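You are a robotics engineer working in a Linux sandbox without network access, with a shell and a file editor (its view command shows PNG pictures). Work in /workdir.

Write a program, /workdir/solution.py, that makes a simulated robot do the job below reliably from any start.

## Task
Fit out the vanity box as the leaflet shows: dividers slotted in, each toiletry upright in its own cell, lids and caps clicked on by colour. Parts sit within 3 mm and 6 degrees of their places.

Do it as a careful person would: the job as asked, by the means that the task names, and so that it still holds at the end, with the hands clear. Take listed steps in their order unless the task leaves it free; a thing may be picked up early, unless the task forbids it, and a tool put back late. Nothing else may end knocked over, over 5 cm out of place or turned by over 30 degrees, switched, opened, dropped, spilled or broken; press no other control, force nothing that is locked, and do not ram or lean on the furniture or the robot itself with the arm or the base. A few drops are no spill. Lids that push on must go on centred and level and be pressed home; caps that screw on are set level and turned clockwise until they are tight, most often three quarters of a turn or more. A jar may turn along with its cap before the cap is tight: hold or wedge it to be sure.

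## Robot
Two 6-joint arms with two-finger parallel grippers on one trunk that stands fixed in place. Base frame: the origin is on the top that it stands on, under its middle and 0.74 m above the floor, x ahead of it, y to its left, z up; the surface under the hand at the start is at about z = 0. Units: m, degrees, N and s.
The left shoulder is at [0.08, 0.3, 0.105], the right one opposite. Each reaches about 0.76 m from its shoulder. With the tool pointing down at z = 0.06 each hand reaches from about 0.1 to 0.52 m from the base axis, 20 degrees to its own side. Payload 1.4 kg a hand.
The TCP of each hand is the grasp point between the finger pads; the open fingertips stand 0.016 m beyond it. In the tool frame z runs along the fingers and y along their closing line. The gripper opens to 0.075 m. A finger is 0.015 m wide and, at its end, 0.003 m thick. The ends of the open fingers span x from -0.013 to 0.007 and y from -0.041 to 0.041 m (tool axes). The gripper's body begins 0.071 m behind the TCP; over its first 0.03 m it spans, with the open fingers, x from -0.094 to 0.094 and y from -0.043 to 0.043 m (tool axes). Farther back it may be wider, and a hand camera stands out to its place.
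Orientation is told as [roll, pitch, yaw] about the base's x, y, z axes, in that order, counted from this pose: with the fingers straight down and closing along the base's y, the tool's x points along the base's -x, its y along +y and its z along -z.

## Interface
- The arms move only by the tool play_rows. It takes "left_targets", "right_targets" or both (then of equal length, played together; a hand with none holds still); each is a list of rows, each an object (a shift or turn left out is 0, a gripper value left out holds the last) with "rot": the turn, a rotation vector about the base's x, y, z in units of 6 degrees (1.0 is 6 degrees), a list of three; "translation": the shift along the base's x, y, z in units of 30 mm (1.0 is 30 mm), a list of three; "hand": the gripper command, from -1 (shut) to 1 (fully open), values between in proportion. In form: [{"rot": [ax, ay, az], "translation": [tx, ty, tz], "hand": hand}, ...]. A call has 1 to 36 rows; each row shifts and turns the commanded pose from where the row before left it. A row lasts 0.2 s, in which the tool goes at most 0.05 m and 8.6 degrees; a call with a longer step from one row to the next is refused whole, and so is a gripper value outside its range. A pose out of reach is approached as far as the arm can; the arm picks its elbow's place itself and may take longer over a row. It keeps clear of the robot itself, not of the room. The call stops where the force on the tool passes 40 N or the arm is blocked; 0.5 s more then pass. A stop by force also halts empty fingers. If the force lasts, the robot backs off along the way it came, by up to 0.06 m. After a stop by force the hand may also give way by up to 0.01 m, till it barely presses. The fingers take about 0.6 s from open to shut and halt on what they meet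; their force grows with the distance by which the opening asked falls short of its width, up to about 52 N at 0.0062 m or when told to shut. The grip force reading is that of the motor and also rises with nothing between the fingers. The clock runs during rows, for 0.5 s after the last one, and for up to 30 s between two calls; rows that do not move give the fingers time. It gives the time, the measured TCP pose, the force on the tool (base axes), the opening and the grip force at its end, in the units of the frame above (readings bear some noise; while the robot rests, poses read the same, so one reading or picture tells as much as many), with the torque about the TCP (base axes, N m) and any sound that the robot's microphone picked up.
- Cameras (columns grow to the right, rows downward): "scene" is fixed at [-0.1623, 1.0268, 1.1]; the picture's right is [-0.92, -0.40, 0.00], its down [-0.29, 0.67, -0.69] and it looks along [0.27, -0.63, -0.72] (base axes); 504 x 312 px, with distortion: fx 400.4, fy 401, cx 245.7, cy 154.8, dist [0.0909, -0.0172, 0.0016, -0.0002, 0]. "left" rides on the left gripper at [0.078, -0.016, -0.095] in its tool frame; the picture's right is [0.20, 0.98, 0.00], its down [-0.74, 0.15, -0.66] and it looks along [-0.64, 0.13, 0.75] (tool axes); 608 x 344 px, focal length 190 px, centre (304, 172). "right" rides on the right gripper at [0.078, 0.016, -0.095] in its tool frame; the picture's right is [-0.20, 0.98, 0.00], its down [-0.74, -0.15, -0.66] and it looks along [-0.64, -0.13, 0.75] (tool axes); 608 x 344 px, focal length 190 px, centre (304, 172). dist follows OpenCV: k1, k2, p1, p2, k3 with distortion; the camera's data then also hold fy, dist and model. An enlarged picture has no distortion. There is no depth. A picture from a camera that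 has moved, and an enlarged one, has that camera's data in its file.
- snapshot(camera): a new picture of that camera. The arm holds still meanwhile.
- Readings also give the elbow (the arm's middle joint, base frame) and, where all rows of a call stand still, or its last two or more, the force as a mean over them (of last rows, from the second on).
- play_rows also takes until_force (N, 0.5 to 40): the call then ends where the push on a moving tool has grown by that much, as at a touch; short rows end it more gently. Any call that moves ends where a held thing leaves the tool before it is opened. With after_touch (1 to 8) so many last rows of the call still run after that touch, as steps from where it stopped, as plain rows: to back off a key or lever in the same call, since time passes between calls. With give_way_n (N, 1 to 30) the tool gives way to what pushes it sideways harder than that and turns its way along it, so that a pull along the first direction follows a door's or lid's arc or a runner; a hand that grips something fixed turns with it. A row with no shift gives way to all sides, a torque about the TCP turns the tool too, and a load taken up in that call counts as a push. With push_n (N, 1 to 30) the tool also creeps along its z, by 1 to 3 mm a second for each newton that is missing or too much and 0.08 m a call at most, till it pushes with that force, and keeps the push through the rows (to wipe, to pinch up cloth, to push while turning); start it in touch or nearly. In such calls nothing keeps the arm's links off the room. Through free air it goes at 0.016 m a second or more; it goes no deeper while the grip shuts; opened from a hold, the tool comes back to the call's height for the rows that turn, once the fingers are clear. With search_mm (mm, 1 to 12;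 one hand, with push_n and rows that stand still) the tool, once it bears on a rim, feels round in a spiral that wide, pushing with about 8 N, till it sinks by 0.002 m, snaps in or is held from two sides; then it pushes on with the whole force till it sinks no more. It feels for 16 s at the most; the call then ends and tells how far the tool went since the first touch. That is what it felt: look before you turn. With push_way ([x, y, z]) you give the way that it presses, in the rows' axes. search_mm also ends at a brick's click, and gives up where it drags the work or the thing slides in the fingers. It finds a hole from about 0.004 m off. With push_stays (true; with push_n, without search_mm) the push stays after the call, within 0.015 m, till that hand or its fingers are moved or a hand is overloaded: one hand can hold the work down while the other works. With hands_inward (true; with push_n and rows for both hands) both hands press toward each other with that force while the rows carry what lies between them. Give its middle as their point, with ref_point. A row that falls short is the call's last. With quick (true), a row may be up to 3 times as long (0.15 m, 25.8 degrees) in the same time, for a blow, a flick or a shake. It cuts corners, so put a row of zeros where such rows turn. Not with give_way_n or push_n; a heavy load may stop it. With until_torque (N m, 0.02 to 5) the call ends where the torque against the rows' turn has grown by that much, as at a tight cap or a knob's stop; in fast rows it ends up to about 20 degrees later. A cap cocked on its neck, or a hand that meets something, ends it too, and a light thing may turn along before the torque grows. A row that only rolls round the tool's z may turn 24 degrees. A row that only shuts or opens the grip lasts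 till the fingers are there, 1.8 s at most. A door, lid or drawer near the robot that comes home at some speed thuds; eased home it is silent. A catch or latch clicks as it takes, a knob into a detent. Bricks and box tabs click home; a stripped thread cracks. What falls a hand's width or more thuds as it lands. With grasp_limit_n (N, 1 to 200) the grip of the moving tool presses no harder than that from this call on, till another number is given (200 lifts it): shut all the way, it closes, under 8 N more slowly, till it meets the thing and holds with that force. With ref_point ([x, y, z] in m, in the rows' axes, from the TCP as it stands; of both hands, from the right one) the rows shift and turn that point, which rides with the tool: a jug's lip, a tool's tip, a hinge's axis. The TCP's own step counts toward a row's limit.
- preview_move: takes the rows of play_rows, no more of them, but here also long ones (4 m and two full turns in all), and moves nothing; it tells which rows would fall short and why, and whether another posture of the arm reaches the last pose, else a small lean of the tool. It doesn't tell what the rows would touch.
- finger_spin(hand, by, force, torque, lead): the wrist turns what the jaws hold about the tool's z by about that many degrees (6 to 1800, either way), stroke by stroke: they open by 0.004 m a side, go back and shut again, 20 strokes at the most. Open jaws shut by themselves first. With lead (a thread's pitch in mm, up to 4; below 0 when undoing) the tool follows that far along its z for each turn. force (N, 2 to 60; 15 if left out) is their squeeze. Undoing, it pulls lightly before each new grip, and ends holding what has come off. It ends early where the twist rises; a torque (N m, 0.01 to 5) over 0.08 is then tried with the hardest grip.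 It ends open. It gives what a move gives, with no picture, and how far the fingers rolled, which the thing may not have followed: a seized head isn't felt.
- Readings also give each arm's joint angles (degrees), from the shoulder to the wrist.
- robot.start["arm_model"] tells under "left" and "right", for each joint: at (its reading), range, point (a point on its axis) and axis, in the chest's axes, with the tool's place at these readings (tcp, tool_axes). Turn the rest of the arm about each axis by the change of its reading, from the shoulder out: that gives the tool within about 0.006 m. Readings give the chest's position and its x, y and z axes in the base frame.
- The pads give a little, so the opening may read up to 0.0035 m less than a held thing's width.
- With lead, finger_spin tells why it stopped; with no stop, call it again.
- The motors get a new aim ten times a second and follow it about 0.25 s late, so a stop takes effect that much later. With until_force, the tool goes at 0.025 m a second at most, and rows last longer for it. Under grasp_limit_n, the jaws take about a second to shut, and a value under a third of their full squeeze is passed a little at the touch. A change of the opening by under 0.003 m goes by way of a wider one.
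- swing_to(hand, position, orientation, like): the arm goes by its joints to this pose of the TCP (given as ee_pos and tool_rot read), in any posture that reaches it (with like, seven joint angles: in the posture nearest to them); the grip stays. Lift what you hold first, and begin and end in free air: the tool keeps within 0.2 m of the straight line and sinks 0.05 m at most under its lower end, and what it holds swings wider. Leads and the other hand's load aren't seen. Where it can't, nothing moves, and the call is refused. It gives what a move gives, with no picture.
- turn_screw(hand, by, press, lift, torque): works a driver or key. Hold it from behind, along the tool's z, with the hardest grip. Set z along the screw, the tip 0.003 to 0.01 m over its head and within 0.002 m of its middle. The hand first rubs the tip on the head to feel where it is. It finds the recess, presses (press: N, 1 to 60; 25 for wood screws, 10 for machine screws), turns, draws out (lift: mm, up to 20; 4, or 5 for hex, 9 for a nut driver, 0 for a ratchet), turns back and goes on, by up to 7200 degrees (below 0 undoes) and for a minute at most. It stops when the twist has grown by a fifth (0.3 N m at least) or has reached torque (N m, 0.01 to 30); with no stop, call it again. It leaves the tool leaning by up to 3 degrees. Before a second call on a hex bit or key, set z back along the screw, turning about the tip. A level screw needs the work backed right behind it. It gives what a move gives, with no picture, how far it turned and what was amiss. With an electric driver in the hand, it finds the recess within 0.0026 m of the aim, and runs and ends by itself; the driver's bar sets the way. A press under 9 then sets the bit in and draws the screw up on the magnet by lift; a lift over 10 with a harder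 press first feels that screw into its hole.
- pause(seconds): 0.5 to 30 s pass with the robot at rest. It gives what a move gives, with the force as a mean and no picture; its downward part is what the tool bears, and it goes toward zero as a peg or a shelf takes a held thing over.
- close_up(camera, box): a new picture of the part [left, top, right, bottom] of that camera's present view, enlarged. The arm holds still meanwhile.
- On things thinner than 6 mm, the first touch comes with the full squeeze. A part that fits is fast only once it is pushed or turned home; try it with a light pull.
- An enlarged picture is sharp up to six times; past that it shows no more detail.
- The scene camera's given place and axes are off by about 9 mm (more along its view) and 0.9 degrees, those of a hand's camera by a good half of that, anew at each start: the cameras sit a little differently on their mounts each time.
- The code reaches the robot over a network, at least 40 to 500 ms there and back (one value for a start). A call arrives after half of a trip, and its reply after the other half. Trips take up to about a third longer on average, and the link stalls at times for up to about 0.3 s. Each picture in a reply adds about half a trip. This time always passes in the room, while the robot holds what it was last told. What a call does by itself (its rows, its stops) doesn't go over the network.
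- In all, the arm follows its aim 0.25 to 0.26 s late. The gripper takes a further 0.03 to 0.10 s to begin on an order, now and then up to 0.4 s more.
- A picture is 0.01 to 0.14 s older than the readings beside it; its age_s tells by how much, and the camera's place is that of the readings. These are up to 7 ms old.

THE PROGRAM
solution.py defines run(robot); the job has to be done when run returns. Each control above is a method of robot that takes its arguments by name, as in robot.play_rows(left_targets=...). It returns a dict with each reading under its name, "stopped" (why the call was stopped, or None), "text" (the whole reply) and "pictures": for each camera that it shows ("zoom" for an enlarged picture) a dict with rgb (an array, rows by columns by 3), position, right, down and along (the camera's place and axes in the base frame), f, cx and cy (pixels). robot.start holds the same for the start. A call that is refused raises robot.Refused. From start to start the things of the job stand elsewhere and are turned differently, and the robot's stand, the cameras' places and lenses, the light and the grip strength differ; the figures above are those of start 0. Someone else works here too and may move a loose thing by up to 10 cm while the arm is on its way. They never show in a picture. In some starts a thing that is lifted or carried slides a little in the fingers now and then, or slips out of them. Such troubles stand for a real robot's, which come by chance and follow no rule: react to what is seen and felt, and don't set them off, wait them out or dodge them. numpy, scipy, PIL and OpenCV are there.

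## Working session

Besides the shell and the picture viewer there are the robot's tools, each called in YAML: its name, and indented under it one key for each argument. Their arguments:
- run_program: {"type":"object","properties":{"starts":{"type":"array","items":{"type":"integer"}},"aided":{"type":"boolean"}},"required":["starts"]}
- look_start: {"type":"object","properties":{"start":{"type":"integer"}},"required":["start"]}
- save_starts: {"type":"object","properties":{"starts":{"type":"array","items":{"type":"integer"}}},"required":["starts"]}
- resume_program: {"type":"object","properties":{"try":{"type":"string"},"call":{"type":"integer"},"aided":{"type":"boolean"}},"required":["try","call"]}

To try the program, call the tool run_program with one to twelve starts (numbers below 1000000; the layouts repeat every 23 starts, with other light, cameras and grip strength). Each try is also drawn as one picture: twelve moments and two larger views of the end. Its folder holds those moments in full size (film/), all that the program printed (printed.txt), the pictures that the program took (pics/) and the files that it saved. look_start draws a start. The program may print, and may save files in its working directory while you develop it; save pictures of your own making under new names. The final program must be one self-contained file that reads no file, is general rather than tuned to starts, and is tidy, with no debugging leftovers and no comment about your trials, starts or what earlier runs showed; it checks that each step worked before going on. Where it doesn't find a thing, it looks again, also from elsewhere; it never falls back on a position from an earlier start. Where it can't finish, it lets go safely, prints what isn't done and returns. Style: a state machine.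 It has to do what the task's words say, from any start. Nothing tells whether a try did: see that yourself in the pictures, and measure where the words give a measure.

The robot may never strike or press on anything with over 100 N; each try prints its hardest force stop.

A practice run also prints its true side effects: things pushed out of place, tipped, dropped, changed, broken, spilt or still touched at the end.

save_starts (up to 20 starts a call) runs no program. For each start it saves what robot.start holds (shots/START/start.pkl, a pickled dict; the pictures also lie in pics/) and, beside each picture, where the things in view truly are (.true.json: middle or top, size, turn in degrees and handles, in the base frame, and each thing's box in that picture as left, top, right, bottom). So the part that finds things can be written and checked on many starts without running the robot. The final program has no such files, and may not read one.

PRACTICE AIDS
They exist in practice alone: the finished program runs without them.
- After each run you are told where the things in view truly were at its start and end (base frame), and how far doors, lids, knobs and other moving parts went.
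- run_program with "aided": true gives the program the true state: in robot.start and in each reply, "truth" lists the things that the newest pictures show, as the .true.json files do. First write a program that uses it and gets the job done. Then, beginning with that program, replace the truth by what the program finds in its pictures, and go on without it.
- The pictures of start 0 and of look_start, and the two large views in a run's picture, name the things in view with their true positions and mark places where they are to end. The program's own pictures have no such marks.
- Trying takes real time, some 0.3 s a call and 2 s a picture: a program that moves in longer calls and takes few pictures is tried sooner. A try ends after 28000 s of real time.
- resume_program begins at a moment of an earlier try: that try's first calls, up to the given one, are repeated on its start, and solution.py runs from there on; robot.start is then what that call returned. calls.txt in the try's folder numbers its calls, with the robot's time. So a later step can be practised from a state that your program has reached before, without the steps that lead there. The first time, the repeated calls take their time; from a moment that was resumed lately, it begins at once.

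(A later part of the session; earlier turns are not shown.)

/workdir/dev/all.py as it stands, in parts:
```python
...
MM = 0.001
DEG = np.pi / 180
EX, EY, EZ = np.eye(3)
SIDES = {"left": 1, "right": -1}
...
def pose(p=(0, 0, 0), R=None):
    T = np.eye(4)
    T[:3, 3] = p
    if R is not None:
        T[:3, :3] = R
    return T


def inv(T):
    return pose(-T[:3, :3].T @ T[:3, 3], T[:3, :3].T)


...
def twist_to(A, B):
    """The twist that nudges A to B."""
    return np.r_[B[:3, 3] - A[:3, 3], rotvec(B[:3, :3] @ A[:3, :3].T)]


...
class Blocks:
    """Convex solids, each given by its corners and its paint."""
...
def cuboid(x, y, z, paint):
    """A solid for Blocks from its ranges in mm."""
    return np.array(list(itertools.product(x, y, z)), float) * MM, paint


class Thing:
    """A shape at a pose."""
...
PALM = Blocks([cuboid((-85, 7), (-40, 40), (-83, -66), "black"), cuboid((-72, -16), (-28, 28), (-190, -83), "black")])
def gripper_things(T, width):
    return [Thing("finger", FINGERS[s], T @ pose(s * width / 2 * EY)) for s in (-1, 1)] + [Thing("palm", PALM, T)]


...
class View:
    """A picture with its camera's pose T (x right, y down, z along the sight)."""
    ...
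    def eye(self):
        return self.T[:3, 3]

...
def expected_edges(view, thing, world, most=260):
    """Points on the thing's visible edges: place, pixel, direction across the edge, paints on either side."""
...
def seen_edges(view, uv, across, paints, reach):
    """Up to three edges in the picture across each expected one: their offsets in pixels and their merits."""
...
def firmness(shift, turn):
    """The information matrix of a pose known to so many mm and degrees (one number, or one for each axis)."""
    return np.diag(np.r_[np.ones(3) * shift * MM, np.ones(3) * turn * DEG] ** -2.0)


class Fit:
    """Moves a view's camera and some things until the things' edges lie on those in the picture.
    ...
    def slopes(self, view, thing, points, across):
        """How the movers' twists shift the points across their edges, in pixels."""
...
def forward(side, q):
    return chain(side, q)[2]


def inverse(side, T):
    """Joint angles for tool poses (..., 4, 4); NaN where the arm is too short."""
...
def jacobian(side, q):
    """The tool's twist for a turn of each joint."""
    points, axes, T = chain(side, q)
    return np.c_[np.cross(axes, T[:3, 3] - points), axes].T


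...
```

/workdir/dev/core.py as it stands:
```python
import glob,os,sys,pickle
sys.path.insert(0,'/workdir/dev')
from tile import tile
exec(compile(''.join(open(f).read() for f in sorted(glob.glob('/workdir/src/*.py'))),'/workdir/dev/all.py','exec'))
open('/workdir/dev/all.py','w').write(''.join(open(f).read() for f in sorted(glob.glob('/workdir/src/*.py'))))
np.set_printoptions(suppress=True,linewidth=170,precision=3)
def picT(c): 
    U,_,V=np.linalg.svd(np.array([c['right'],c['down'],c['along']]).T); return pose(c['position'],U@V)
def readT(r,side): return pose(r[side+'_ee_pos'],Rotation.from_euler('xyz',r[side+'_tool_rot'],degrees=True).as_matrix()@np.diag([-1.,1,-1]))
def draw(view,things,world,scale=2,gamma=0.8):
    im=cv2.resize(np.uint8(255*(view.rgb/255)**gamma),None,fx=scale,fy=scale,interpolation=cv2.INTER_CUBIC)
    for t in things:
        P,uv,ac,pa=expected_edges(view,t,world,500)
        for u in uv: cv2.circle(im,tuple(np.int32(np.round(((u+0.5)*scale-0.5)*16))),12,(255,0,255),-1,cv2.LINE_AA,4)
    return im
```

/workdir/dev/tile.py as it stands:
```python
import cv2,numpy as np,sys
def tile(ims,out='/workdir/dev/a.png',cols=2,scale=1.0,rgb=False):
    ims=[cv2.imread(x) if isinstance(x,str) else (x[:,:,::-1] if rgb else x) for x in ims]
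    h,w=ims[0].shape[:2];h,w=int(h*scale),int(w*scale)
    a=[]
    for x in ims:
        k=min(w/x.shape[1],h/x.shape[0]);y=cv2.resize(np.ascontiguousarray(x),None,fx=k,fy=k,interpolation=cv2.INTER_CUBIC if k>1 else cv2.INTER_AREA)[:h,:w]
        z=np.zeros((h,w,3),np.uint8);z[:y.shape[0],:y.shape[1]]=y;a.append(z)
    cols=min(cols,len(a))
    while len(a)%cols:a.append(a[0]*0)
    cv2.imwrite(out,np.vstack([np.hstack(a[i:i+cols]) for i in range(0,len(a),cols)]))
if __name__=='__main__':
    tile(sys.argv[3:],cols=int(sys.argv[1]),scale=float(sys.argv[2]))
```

```bash
cd /workdir/dev; cat x4.py | head -60; python3 - <<'E'
from core import *
L=pickle.load(open('../runs/009_start9/log.pkl','rb'))
print(len(L),type(L[0]),[ (e[0] if isinstance(e,tuple) else list(e.keys())) for e in L][:60])
E
```

```text
def run(robot):
    rng=np.random.default_rng(1)
    T={t['name']:t for t in robot.start['truth']}
    A={s:Arm(robot,s) for s in ['left','right']}
    for side,a in A.items():
        sg=1 if side=='left' else -1
        p=a.p+[0,0,0.04];a.joint(p,a.R@ry(-0.25))
        a.joint([0.3,0.36*sg,0.22],pose(0,30))
    log=[]
    for n,t in T.items():
        if n=='vanity box': continue
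        c=np.array(t['centre']); side='left' if c[1]>0.1 else 'right'; a=A[side]; sg=1 if side=='left' else -1
        for el,dist in ((27,0.26),(65,0.24)):
            best=None
            for _ in range(3000):
                yaw=rng.uniform(-180,180) if 'divider' not in n else rng.uniform(-5,5)
                R=pose(yaw,90-el-rng.uniform(10,22)); d=rz(np.radians(yaw))@[np.cos(np.radians(el)),0,-np.sin(np.radians(el))]
                p=c-d*dist*rng.uniform(1,1.3)-R@[0.078,-0.016*sg,-0.095]
                q=ik(side,p,R)
                if not ok(q,3) or p[2]<0.14 or p[0]>0.42 or np.hypot(*p[:2])<0.22 or abs(p[1])>0.6 or np.hypot(*(p[:2]-[0.06,0.3*sg]))<0.2: continue
                s=np.abs(q-[0,10,90,40,90,0]).sum()
                if best is None or s<best[0]: best=(s,p,R)
            if best is None: print('none',n,el); continue
            _,p,R=best; a.joint(p,R); a.rows([(p,R)]*2)
            pic=robot.snapshot(camera=side)['pictures'][side]
            M=np.array([pic['right'],pic['down'],pic['along']]);X=M@(c-pic['position']);u,v=X[:2]/X[2]*pic['f']+[304,172]
            h=max(30,190/X[2]*max(t['size'])*(0.75 if 'divider' not in n else 0.35));w=h*608/344
            b=[int(max(0,u-w)),int(max(0,v-h)),int(min(608,u+w)),int(min(344,v+h))]
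            z=robot.close_up(camera=side,box=b)['pictures']['zoom']
            log.append(dict(t=t,side=side,r=a.r,pic=pic,z=z,el=el))
    pickle.dump(log,open('log.pkl','wb'))
16 <class 'dict'> [['t', 'side', 'r', 'pic', 'z', 'el'], ['t', 'side', 'r', 'pic', 'z', 'el'], ['t', 'side', 'r', 'pic', 'z', 'el'], ['t', 'side', 'r', 'pic', 'z', 'el'], ['t', 'side', 'r', 'pic', 'z', 'el'], ['t', 'side', 'r', 'pic', 'z', 'el'], ['t', 'side', 'r', 'pic', 'z', 'el'], ['t', 'side', 'r', 'pic', 'z', 'el'], ['t', 'side', 'r', 'pic', 'z', 'el'], ['t', 'side', 'r', 'pic', 'z', 'el'], ['t', 'side', 'r', 'pic', 'z', 'el'], ['t', 'side', 'r', 'pic', 'z', 'el'], ['t', 'side', 'r', 'pic', 'z', 'el'], ['t', 'side', 'r', 'pic', 'z', 'el'], ['t', 'side', 'r', 'pic', 'z', 'el'], ['t', 'side', 'r', 'pic', 'z', 'el']]
```

```bash
cd /workdir/dev; python3 - <<'E'
from core import *
for s in (9,12):
    L=pickle.load(open(f'../runs/009_start{s}/log.pkl','rb'))
    print([(i,e['t']['name'][:9],e['el']) for i,e in enumerate(L)])
L=pickle.load(open('../runs/009_start9/log.pkl','rb'))
D=[e for e in L if 'divider' in e['t']['name']]
tile([D[0]['pic']['rgb'],D[1]['pic']['rgb'],D[0]['z']['rgb'],D[2]['z']['rgb']],rgb=True,scale=1.2)
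E
```

```text
[(0, 'short div', 65), (1, 'rose wate', 27), (2, 'hair oil ', 27), (3, 'hair oil ', 65), (4, 'talc tin', 27), (5, 'talc tin', 65), (6, 'cotton bu', 27), (7, 'sandal so', 27), (8, 'sandal so', 65), (9, 'henna car', 27), (10, 'cold crea', 27), (11, 'balm pot', 27), (12, 'face clay', 27), (13, 'face clay', 65), (14, 'rose wate', 65), (15, 'cold crea', 65)]
[(0, 'long divi', 65), (1, 'short div', 27), (2, 'short div', 65), (3, 'rose wate', 27), (4, 'hair oil ', 27), (5, 'talc tin', 65), (6, 'cotton bu', 27), (7, 'sandal so', 27), (8, 'henna car', 27), (9, 'cold crea', 27), (10, 'cold crea', 65), (11, 'balm pot', 27), (12, 'face clay', 27), (13, 'face clay', 65), (14, 'rose wate', 27), (15, 'rose wate', 65), (16, 'hair oil ', 27), (17, 'hair oil ', 65)]Traceback (most recent call last):
  File "<stdin>", line 7, in <module>
IndexError: list index out of range
```

View /workdir/dev/a.png

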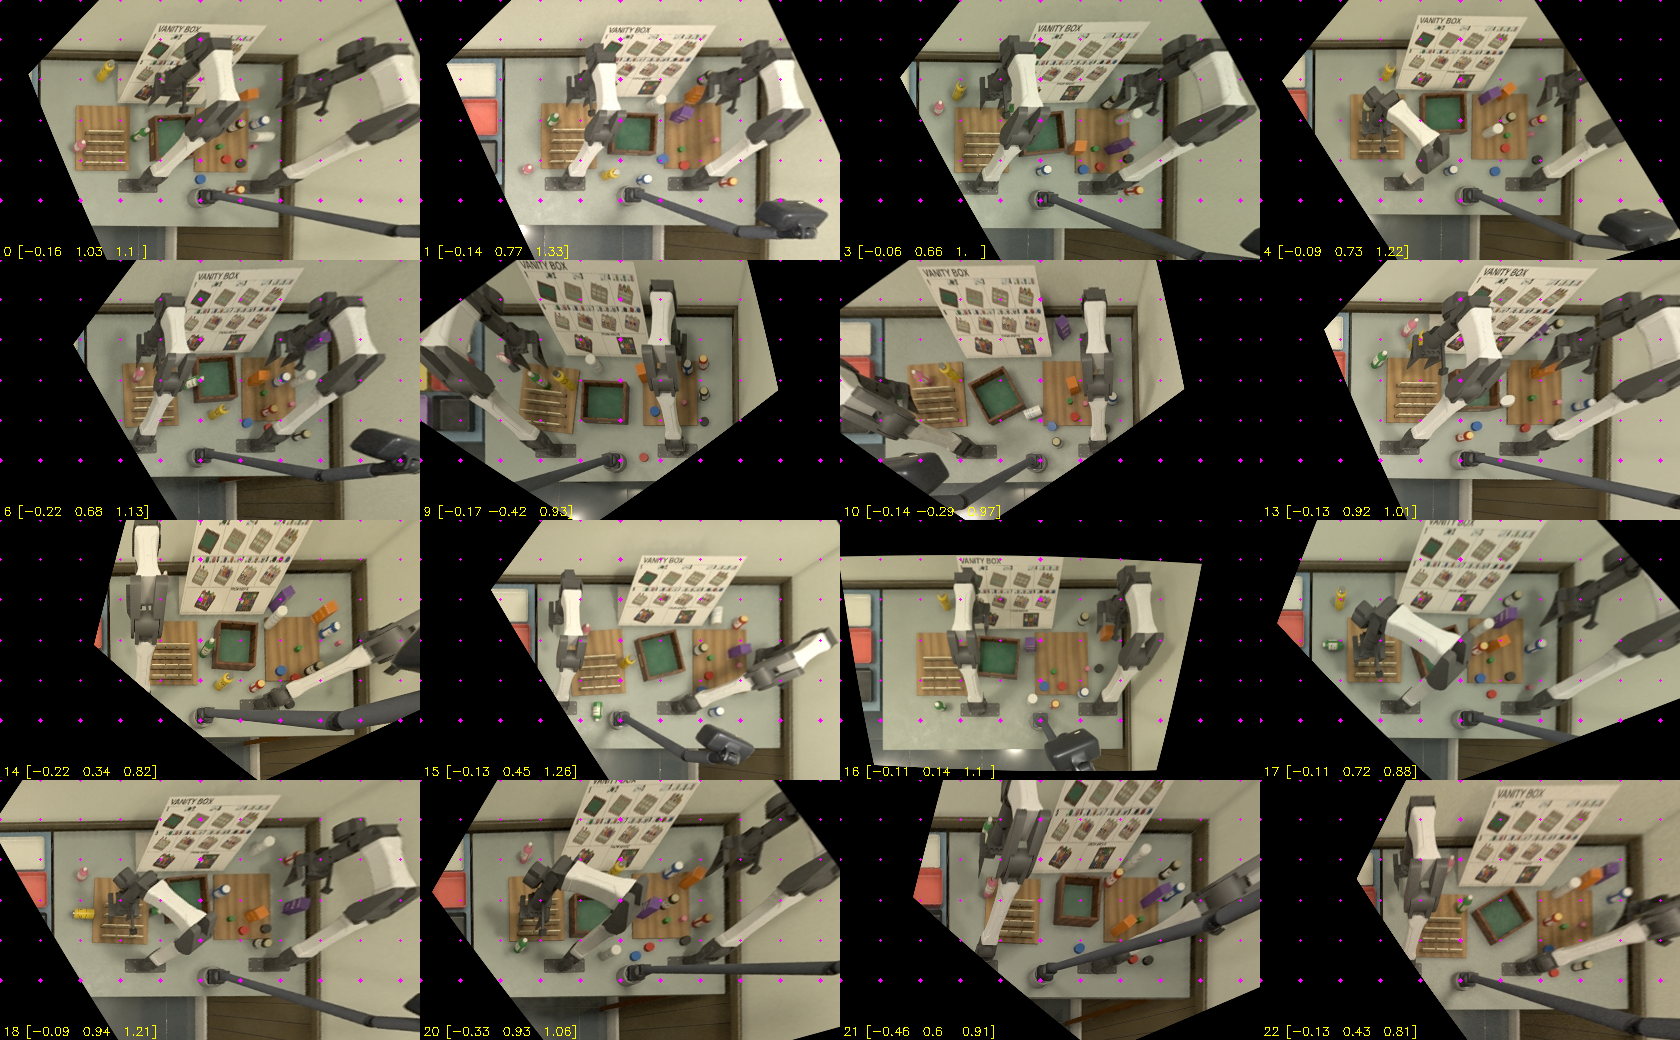

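```bash
cd /workdir/dev; rm a.png; python3 - <<'E'
from core import *
D=pickle.load(open('../runs/009_start12/log.pkl','rb'))
tile([D[0]['pic']['rgb'],D[1]['pic']['rgb'],D[0]['z']['rgb'],D[1]['z']['rgb']],rgb=True,scale=1.2)
E
```

```text
(no output)
```

View /workdir/dev/a.png

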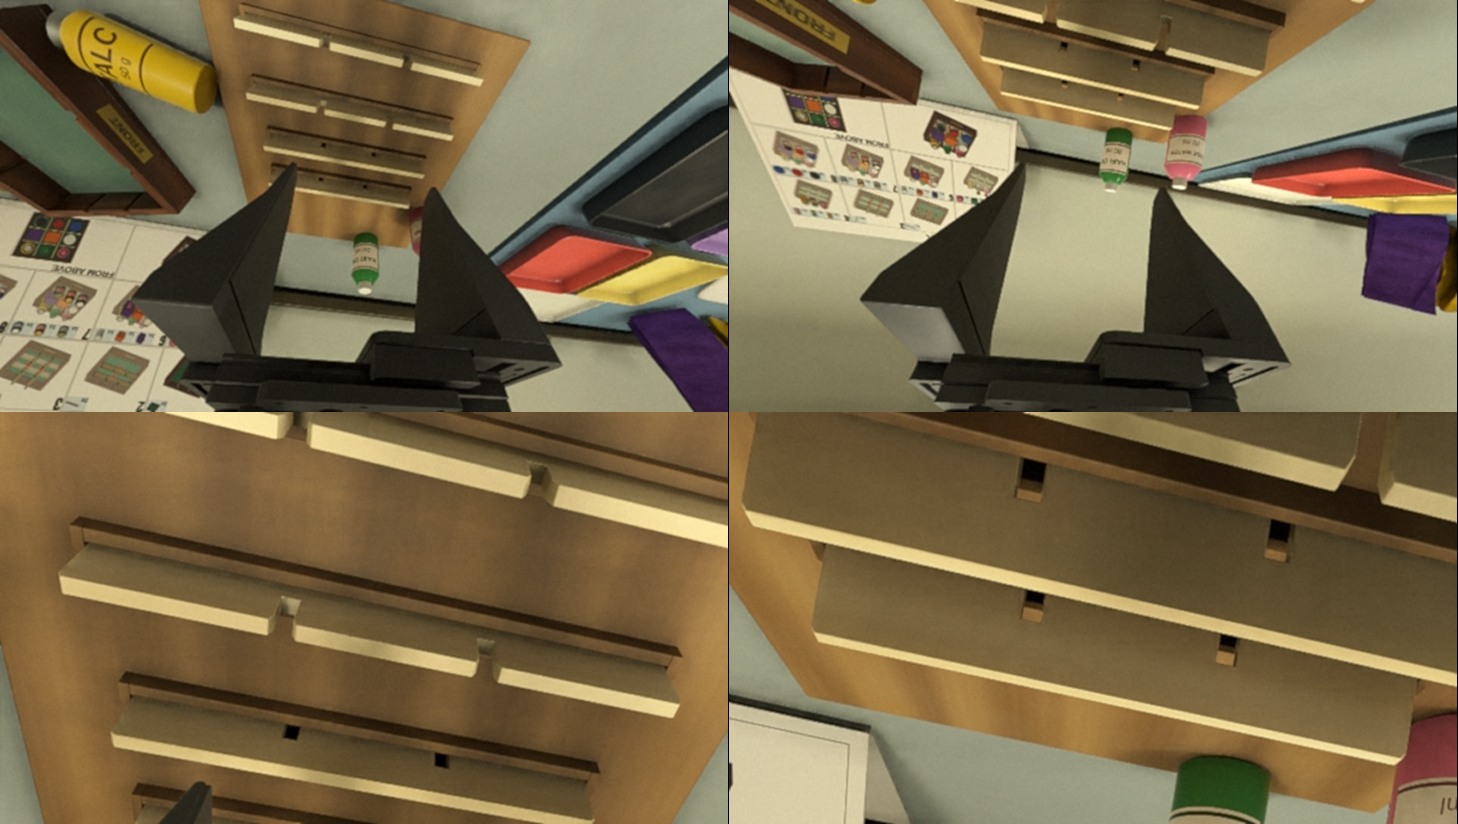

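```bash
cd /workdir/dev; rm a.png; sed -n 1,25p c4.py; cat > c12.py <<'E'
from core import *
ims=[]
for s in (1,15,16):
  st=pickle.load(open(f'../shots/{s}/start.pkl','rb'))
  for side in SIDES:
    c=st['pictures'][side];M=inv(readT(st,side))@picT(c)
    if s==1: print(M.round(4),c['f'],c['cx'],c['cy'],st[side+'_width'])
    v=View(c['rgb'],c['f'],(c['cx']-.5,c['cy']-.5),M,(150,155,135))
    G=gripper_things(np.eye(4),st[side+'_width'])
    f=Fit(v,G,{v:firmness(5,.5)},G[:2],((1,7),(1,5),(0,5),(0,2.5)))
    print(s,side,(twist_to(M,v.T)*np.r_[[1e3]*3,[1/DEG]*3]).round(1),list(f.share.values()))
    ims.append(draw(v,G[:2],G,2,0.55)[240:688,160:1060])
tile(ims[:4],rgb=True,scale=0.85)
E
python3 c12.py
```

```text
from core import *
import time
BOX=box_shape()
def white_of(rgb):
    x=rgb[::4,::4].reshape(-1,3).astype(float);s=x.mean(1);x=x[(s>70)&(s<200)]
    ch=x/x.mean(1,keepdims=True);m=np.array([1.0,1.06,0.92])
    for r in (0.15,0.08,0.05,0.03,0.03):
        k=norm(ch-m)<r;m=np.median(ch[k],0)
    return np.median(x[k],0)
out={}
for s in (9,1,3,32):
    D=pickle.load(open(f'../runs/006_start{s}/log.pkl','rb'))
    b=[t for t in D['start']['truth'] if t['name']=='vanity box'][0]
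    box=Thing('box',BOX,flat_pose(*b['centre'][:2],b['yaw']*DEG));ims=[];res=[]
    W={sd:np.median([white_of(e['pic']['rgb']) for e in D['log'] if e['side']==sd],0) for sd in SIDES};print(s,W)
    for e in D['log']:
        c=e['pic'];T0=picT(c);t0=time.time();mount=inv(readT(e['r'],e['side']))@T0
        best=None
        for w in ([0,0,0],[8,0,0],[-8,0,0],[0,8,0],[0,-8,0]):
            v=View(c['rgb'],c['f'],(c['cx']-.5,c['cy']-.5),T0@pose(R=rot(np.array(w)*DEG)),W[e['side']])
            for st in (((2,6),(1,7),(1,4)),((0,5),(0,2.5),(0,2.5))):
                world=[box]+gripper_things(v.T@inv(mount),0.075)
                F=Fit(v,world,{v:firmness(20,4)},[box],st)
            if best is None or F.share[box]>best[0]: best=(F.share[box],v,F,world)
            if best[0]>0.6: break
[[ 0.202 -0.74  -0.641  0.078]
 [ 0.979  0.153  0.132 -0.016]
 [ 0.001 -0.654  0.756 -0.094]
 [ 0.     0.     0.     1.   ]] 189.9 304.0 172.0 0.075
1 left [-7.7  2.8  5.  -1.1 -0.6 -1.4] [np.float64(0.3940926838112183), np.float64(0.5184598671732733)]
[[-0.203 -0.739 -0.642  0.078]
 [ 0.979 -0.153 -0.133  0.015]
 [ 0.    -0.656  0.755 -0.094]
 [ 0.     0.     0.     1.   ]] 189.9 304.0 172.0 0.075
1 right [ 3.5 -0.6 -3.1 -1.1  0.9 -0.4] [np.float64(0.5289024715249137), np.float64(0.4402726565537074)]
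15 left [-4.7  2.6  0.1 -0.1  0.5  1. ] [np.float64(0.8082969353251998), np.float64(0.5468414174863193)]
15 right [-5.4 -0.6 -3.  -0.9  0.5  0.6] [np.float64(0.5639430909113611), np.float64(0.38934549860418655)]
16 left [-1.3  1.7  0.5  0.6  0.1  1.3] [np.float64(0.72685863592564), np.float64(0.6336493627068849)]
16 right [-4.9  0.3 -0.3  1.   2.  -0.6] [np.float64(0.14030873543433417), np.float64(0.33167958867803127)]
```

View /workdir/dev/a.png

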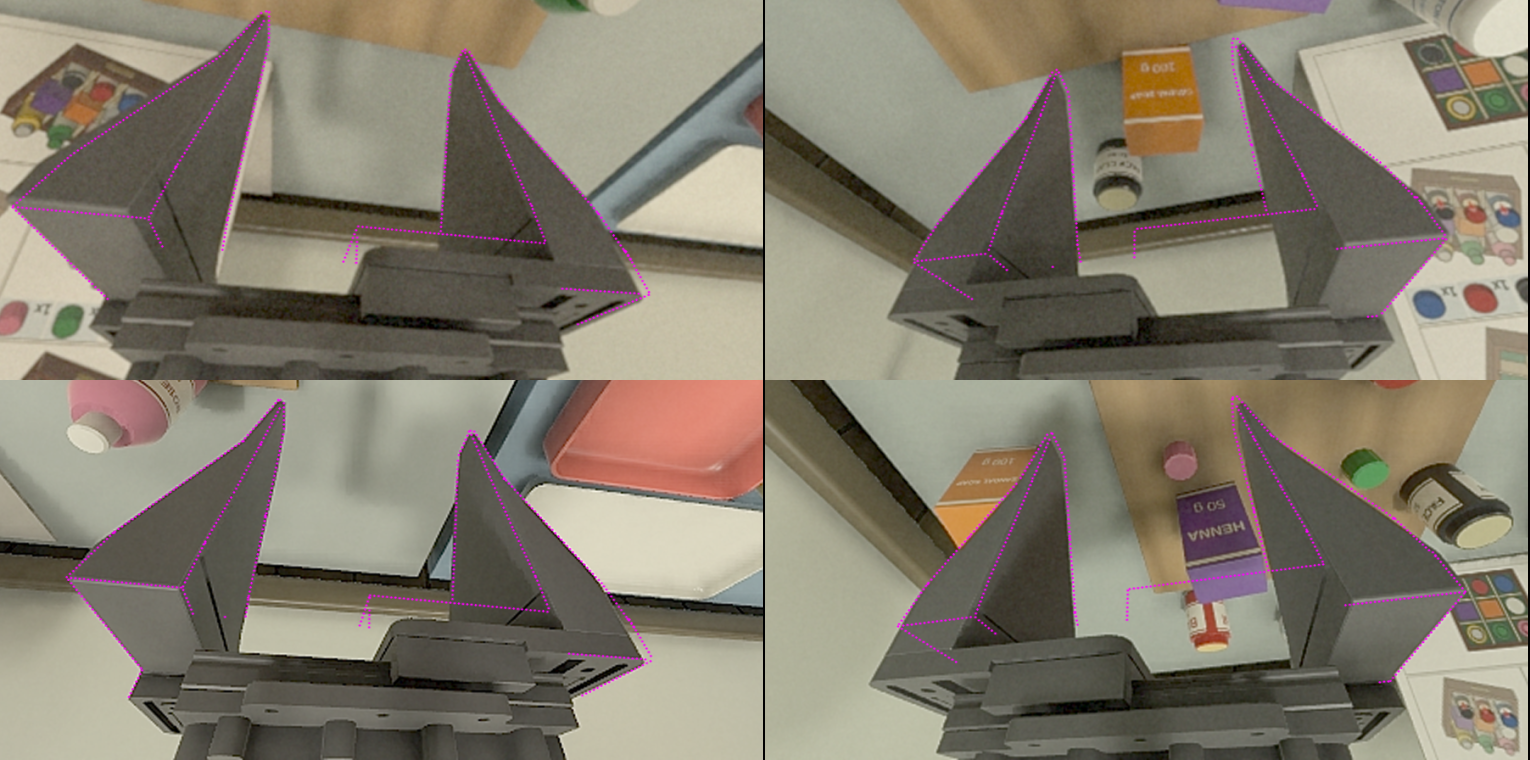

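```bash
cd /workdir/dev; rm a.png; cat > c12.py <<'E'
from core import *
Z=np.array([16,3,-12,-35,-50,-61.])
P0=np.array([[-7,-18,-29,-48,-72,-94],[0,0,1,2,3,3],[2,4,6.5,16,22,24],[7]*6],float)
def shape(P,s):
    rows=[[(x,s*y,z) for x in (far,near) for y in (a,b)] for z,far,a,b,near in zip(Z,*P)]
    return Blocks([(np.array(a+b)*MM,'black') for a,b in zip(rows,rows[1:])])
def world(P,side,w):
    m=SIDES[side]
    return [Thing('f',shape(P,s),pose(s*w/2*EY)) for s in(-1,1)]+[Thing('s',Blocks([cuboid((-44,7),(m*(w*500+24),m*(w*500-40)),(-68,-61),'black')]),np.eye(4)),Thing('p',PALM,np.eye(4))]
V=[]
for s in range(23):
  st=pickle.load(open(f'../shots/{s}/start.pkl','rb'))
  for side in SIDES:
    c=st['pictures'][side];M=inv(readT(st,side))@picT(c)
    V.append((side,M,View(c['rgb'],c['f'],(c['cx']-.5,c['cy']-.5),M,(150,155,135))))
P=P0.copy()
for it in range(5):
    W={side:world(P,side,0.075) for side in SIDES};H=np.diag(np.repeat([1/4,1/1,1/9,1/.3],6));H[6,6]=H[7,7]=H[18,18]=100;g=-H@(P-P0).ravel();sh=[];tw=[]
    for side,M,v in V:
        G=W[side];v.T=M
        f=Fit(v,G,{v:firmness(5,.5)},G[:2],((1,7),(1,5),(0,5),(0,2.5)));sh.append(np.mean(list(f.share.values())));tw.append(twist_to(M,v.T))
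        if sh[-1]<0.35: continue
        A=[];b=[]
        for s,t in zip((-1,1),G):
            pts,uv,ac,pa=expected_edges(v,t,G);k=(pa[:,0]!=pa[:,1]);pts,uv,ac,pa=pts[k],uv[k],ac[k],pa[k]
            off,mer=seen_edges(v,uv,ac,pa,3);off,mer=off[:,0],mer[:,0];J=f.slopes(v,t,pts,ac);L=(pts-t.T[:3,3])/MM
            Wz=np.array([np.interp(-L[:,2],-Z,e) for e in np.eye(6)]).T;val=Wz@P.T
            far=np.abs(L[:,0]-val[:,0])<.1;near=np.abs(L[:,0]-val[:,3])<.1;inn=np.abs(s*L[:,1]-val[:,1])<.1;out=np.abs(s*L[:,1]-val[:,2])<.1
            px,py=-J[:,0]*MM,-J[:,1]*MM*s
            D=np.c_[Wz*(px*far)[:,None],Wz*(py*inn)[:,None],Wz*(py*out)[:,None],Wz*(px*near)[:,None]]
            w=np.sqrt(mer*(mer>.3)/(1+off**2))*0.5;A.append(np.c_[J,D]*w[:,None]);b.append(off*w)
        A,b=np.vstack(A),np.concatenate(b);N=A.T@A;r=A.T@b;N[:6,:6]+=f.prior;r[:6]-=f.prior@tw[-1]
        K=N[6:,:6]@np.linalg.inv(N[:6,:6]);H+=N[6:,6:]-K@N[:6,6:];g+=r[6:]-K@r[:6]
    P=P+np.linalg.solve(H,g).reshape(4,6);tw=np.array(tw)*np.r_[[1e3]*3,[1/DEG]*3]
    print(np.round(np.percentile(sh,[5,25,50,90]),2),'L',tw[::2].mean(0).round(1),'R',tw[1::2].mean(0).round(1),'sd',tw.std(0).round(1))
print(P.round(1))
tile([draw(v,W[side][:3],W[side],2,0.55)[240:688,160:1060] for side,M,v in V[2:4]],rgb=True,scale=0.8)
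print(np.mean([M for s,M,v in V[::2]],0).round(4))
E
python3 c12.py
```

```text
[0.48 0.61 0.65 0.73] L [-2.6  2.   2.8  0.4  0.3  0.4] R [-2.  -1.8 -0.6 -0.5  0.4 -0.8] sd [4.2 4.5 4.1 0.7 0.4 0.9]
[0.52 0.64 0.7  0.8 ] L [-1.2  0.8  2.6  0.2  0.   0. ] R [-0.7  0.4 -0.5 -0.   0.  -0.1] sd [4.2 3.4 4.3 0.4 0.3 0.5]
[0.52 0.65 0.7  0.8 ] L [-1.1  0.6  2.4  0.1  0.  -0.1] R [-0.6  0.7 -0.6 -0.   0.   0. ] sd [4.3 3.3 4.3 0.3 0.3 0.5]
[0.52 0.65 0.71 0.79] L [-1.   0.5  2.3  0.1  0.  -0.1] R [-0.5  0.8 -0.8 -0.   0.   0.1] sd [4.3 3.3 4.4 0.3 0.3 0.5]
[0.52 0.65 0.71 0.8 ] L [-1.   0.5  2.2  0.1  0.1 -0.1] R [-0.3  0.8 -1.2 -0.   0.   0.1] sd [4.2 3.4 4.5 0.3 0.3 0.5]
[[ -4.1 -15.  -27.2 -47.6 -71.3 -94. ]
 [  0.1  -0.    0.6   1.9   4.1   3. ]
 [  2.6   4.7   7.2  15.8  24.4  26.2]
 [  7.    7.4   7.5   8.4   6.3   5.6]]
[[ 0.203 -0.739 -0.643  0.078]
 [ 0.979  0.153  0.134 -0.016]
 [-0.    -0.657  0.754 -0.094]
 [ 0.     0.     0.     1.   ]]
```

```bash
cd /workdir/dev; cat > c13.py <<'E'
from core import *
def qread(r,side):
    q=np.delete(r[side+'_joint angles'],2)*DEG;T=readT(r,side);J=jacobian(side,q);w=np.r_[[1/0.06e-3]*3,[1/(0.04*DEG)]*3]
    A=np.vstack([J*w[:,None],np.eye(6)/(0.035*DEG)]);return q+np.linalg.lstsq(A,np.r_[w*twist_to(forward(side,q),T),np.zeros(6)],rcond=None)[0]
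for s in (3,9):
    L=pickle.load(open(f'../runs/010_start{s}/log.pkl','rb'));tag=np.array([t for t,_,_ in L]);post=np.cumsum(tag=='init')
    for side in SIDES:
        E=[];TAU=[];D=[]
        for (t,c,r),p in zip(L,post):
            if p>2 or t!='step': continue
            q=qread(r,side);E.append(c[side][-1]*DEG-q);TAU.append(jacobian(side,q).T@np.r_[r[side+'_ft_force'],r[side+'_wrist_torque']])
            D.append(np.r_[inverse(side,readT(r,side))/DEG-np.delete(r[side+'_joint angles'],2)])
        E,TAU=np.array(E),np.array(TAU)
        F=[np.polyfit(E[:,j],TAU[:,j],1) for j in range(6)]
        print(s,side,np.array(F).T.round(2).tolist(),[round(np.std(TAU[:,j]-np.polyval(F[j],E[:,j]))/abs(F[j][0])/DEG,2) for j in range(6)],np.std(D,0).round(3),np.mean(D,0).round(3))
print({k:v for k,v in r.items()})
E
python3 c13.py
```

```text
3 left [[-38.33, -25.34, -82.46, 7.85, -8.59, -5.53], [-0.01, 0.18, 0.03, 0.24, -0.06, -0.01]] [np.float64(0.37), np.float64(1.19), np.float64(0.72), np.float64(5.59), np.float64(1.01), np.float64(0.92)] [0.047 0.053 0.065 0.063 0.045 0.052] [-0.027  0.04   0.159 -0.206 -0.008 -0.031]
3 right [[-29.23, 13.12, -113.77, 33.09, -9.19, -5.42], [0.06, -0.04, 0.0, 0.08, -0.04, 0.02]] [np.float64(0.48), np.float64(1.84), np.float64(0.47), np.float64(1.27), np.float64(0.92), np.float64(1.01)] [0.047 0.047 0.068 0.053 0.049 0.044] [-0.006  0.051  0.16  -0.205 -0.01  -0.013]
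9 left [[-32.35, 2.14, -98.58, -15.21, -10.41, -3.21], [-0.03, 0.14, -0.08, 0.13, 0.02, -0.03]] [np.float64(0.42), np.float64(13.32), np.float64(0.51), np.float64(2.81), np.float64(0.81), np.float64(1.5)] [0.046 0.048 0.061 0.052 0.045 0.059] [-0.017  0.036  0.175 -0.22  -0.013 -0.014]
9 right [[-29.5, 3.48, -85.99, -24.72, -6.95, -9.9], [0.07, -0.09, -0.19, -0.3, -0.02, 0.05]] [np.float64(0.43), np.float64(6.59), np.float64(0.58), np.float64(1.68), np.float64(1.15), np.float64(0.46)] [0.045 0.045 0.056 0.053 0.047 0.052] [-0.021  0.037  0.178 -0.218 -0.013 -0.024]
{'stopped': None, 't': 151.9, 'left_ee_pos': [0.3369, 0.7167, 0.1568], 'left_tool_rot': [-0.2, -35.8, 41.3], 'left_ft_force': [-0.8, -2.1, -1.3], 'left_wrist_torque': [-0.03, 0.02, 0.04], 'left_width': 0.075, 'left_grip_force': 0.2, 'left_joint angles': [-58.6, 29.8, 0.0, 63.9, 51.8, 79.8, -14.2], 'left_elbow': [0.1391, 0.4291, 0.3343], 'right_ee_pos': [0.376, -0.4957, 0.1836], 'right_tool_rot': [11.0, -15.1, -46.5], 'right_ft_force': [0.7, 4.1, -0.1], 'right_wrist_torque': [0.07, 0.06, 0.01], 'right_width': 0.075, 'right_grip_force': 0.0, 'right_joint angles': [-36.6, 17.7, 0.0, 70.6, 74.9, 81.7, 9.7], 'right_elbow': [0.141, -0.3599, 0.3559], "left joints allow a turn about the tool's z of": [100.0, -130.0], "right joints allow a turn about the tool's z of": [110.0, -130.0], 'the right forearm leant on something, up to 13 N': '', 'chest position': [-0.0001, -0.0001, 0.1051], 'chest axes': [[1.0, 0.0, 0.0], [0.0, 1.0, 0.0], [0.0, 0.0, 1.0]], 'stops so far': '1, the hardest at 40 N'}
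```

```bash
cd /workdir; df -h . | tail -1; ls runs/009_start9 runs/009_start9/pics | head -24; cat runs/009_start9/pics/*01*zoom.json | head -c 600
```

```text
/dev/vda        252G  1.9G   80G   3% /
runs/009_start9:
calls.txt
film
film.png
log.pkl
pics
printed.txt
solution.py

runs/009_start9/pics:
000_left.json
000_left.png
000_right.json
000_right.png
000_scene.json
000_scene.png
011_left.json
011_left.png
012_zoom.json
012_zoom.png
015_left.json
015_left.png
016_zoom.json
016_zoom.png
{"position": [0.2325, 0.3223, 0.2412], "right": [-0.2781, 0.9602, -0.0251], "down": [0.669, 0.2125, 0.7122], "along": [0.6892, 0.1812, -0.7015], "f": 637.8, "cx": 352.7, "cy": 410.5, "age_s": 0.022}{"position": [0.2625, 0.39, 0.1581], "right": [-0.5856, 0.8001, -0.1301], "down": [0.0316, 0.1829, 0.9827], "along": [0.81, 0.5713, -0.1323], "f": 768.4, "cx": 362.7, "cy": 457.3, "age_s": 0.023}
```

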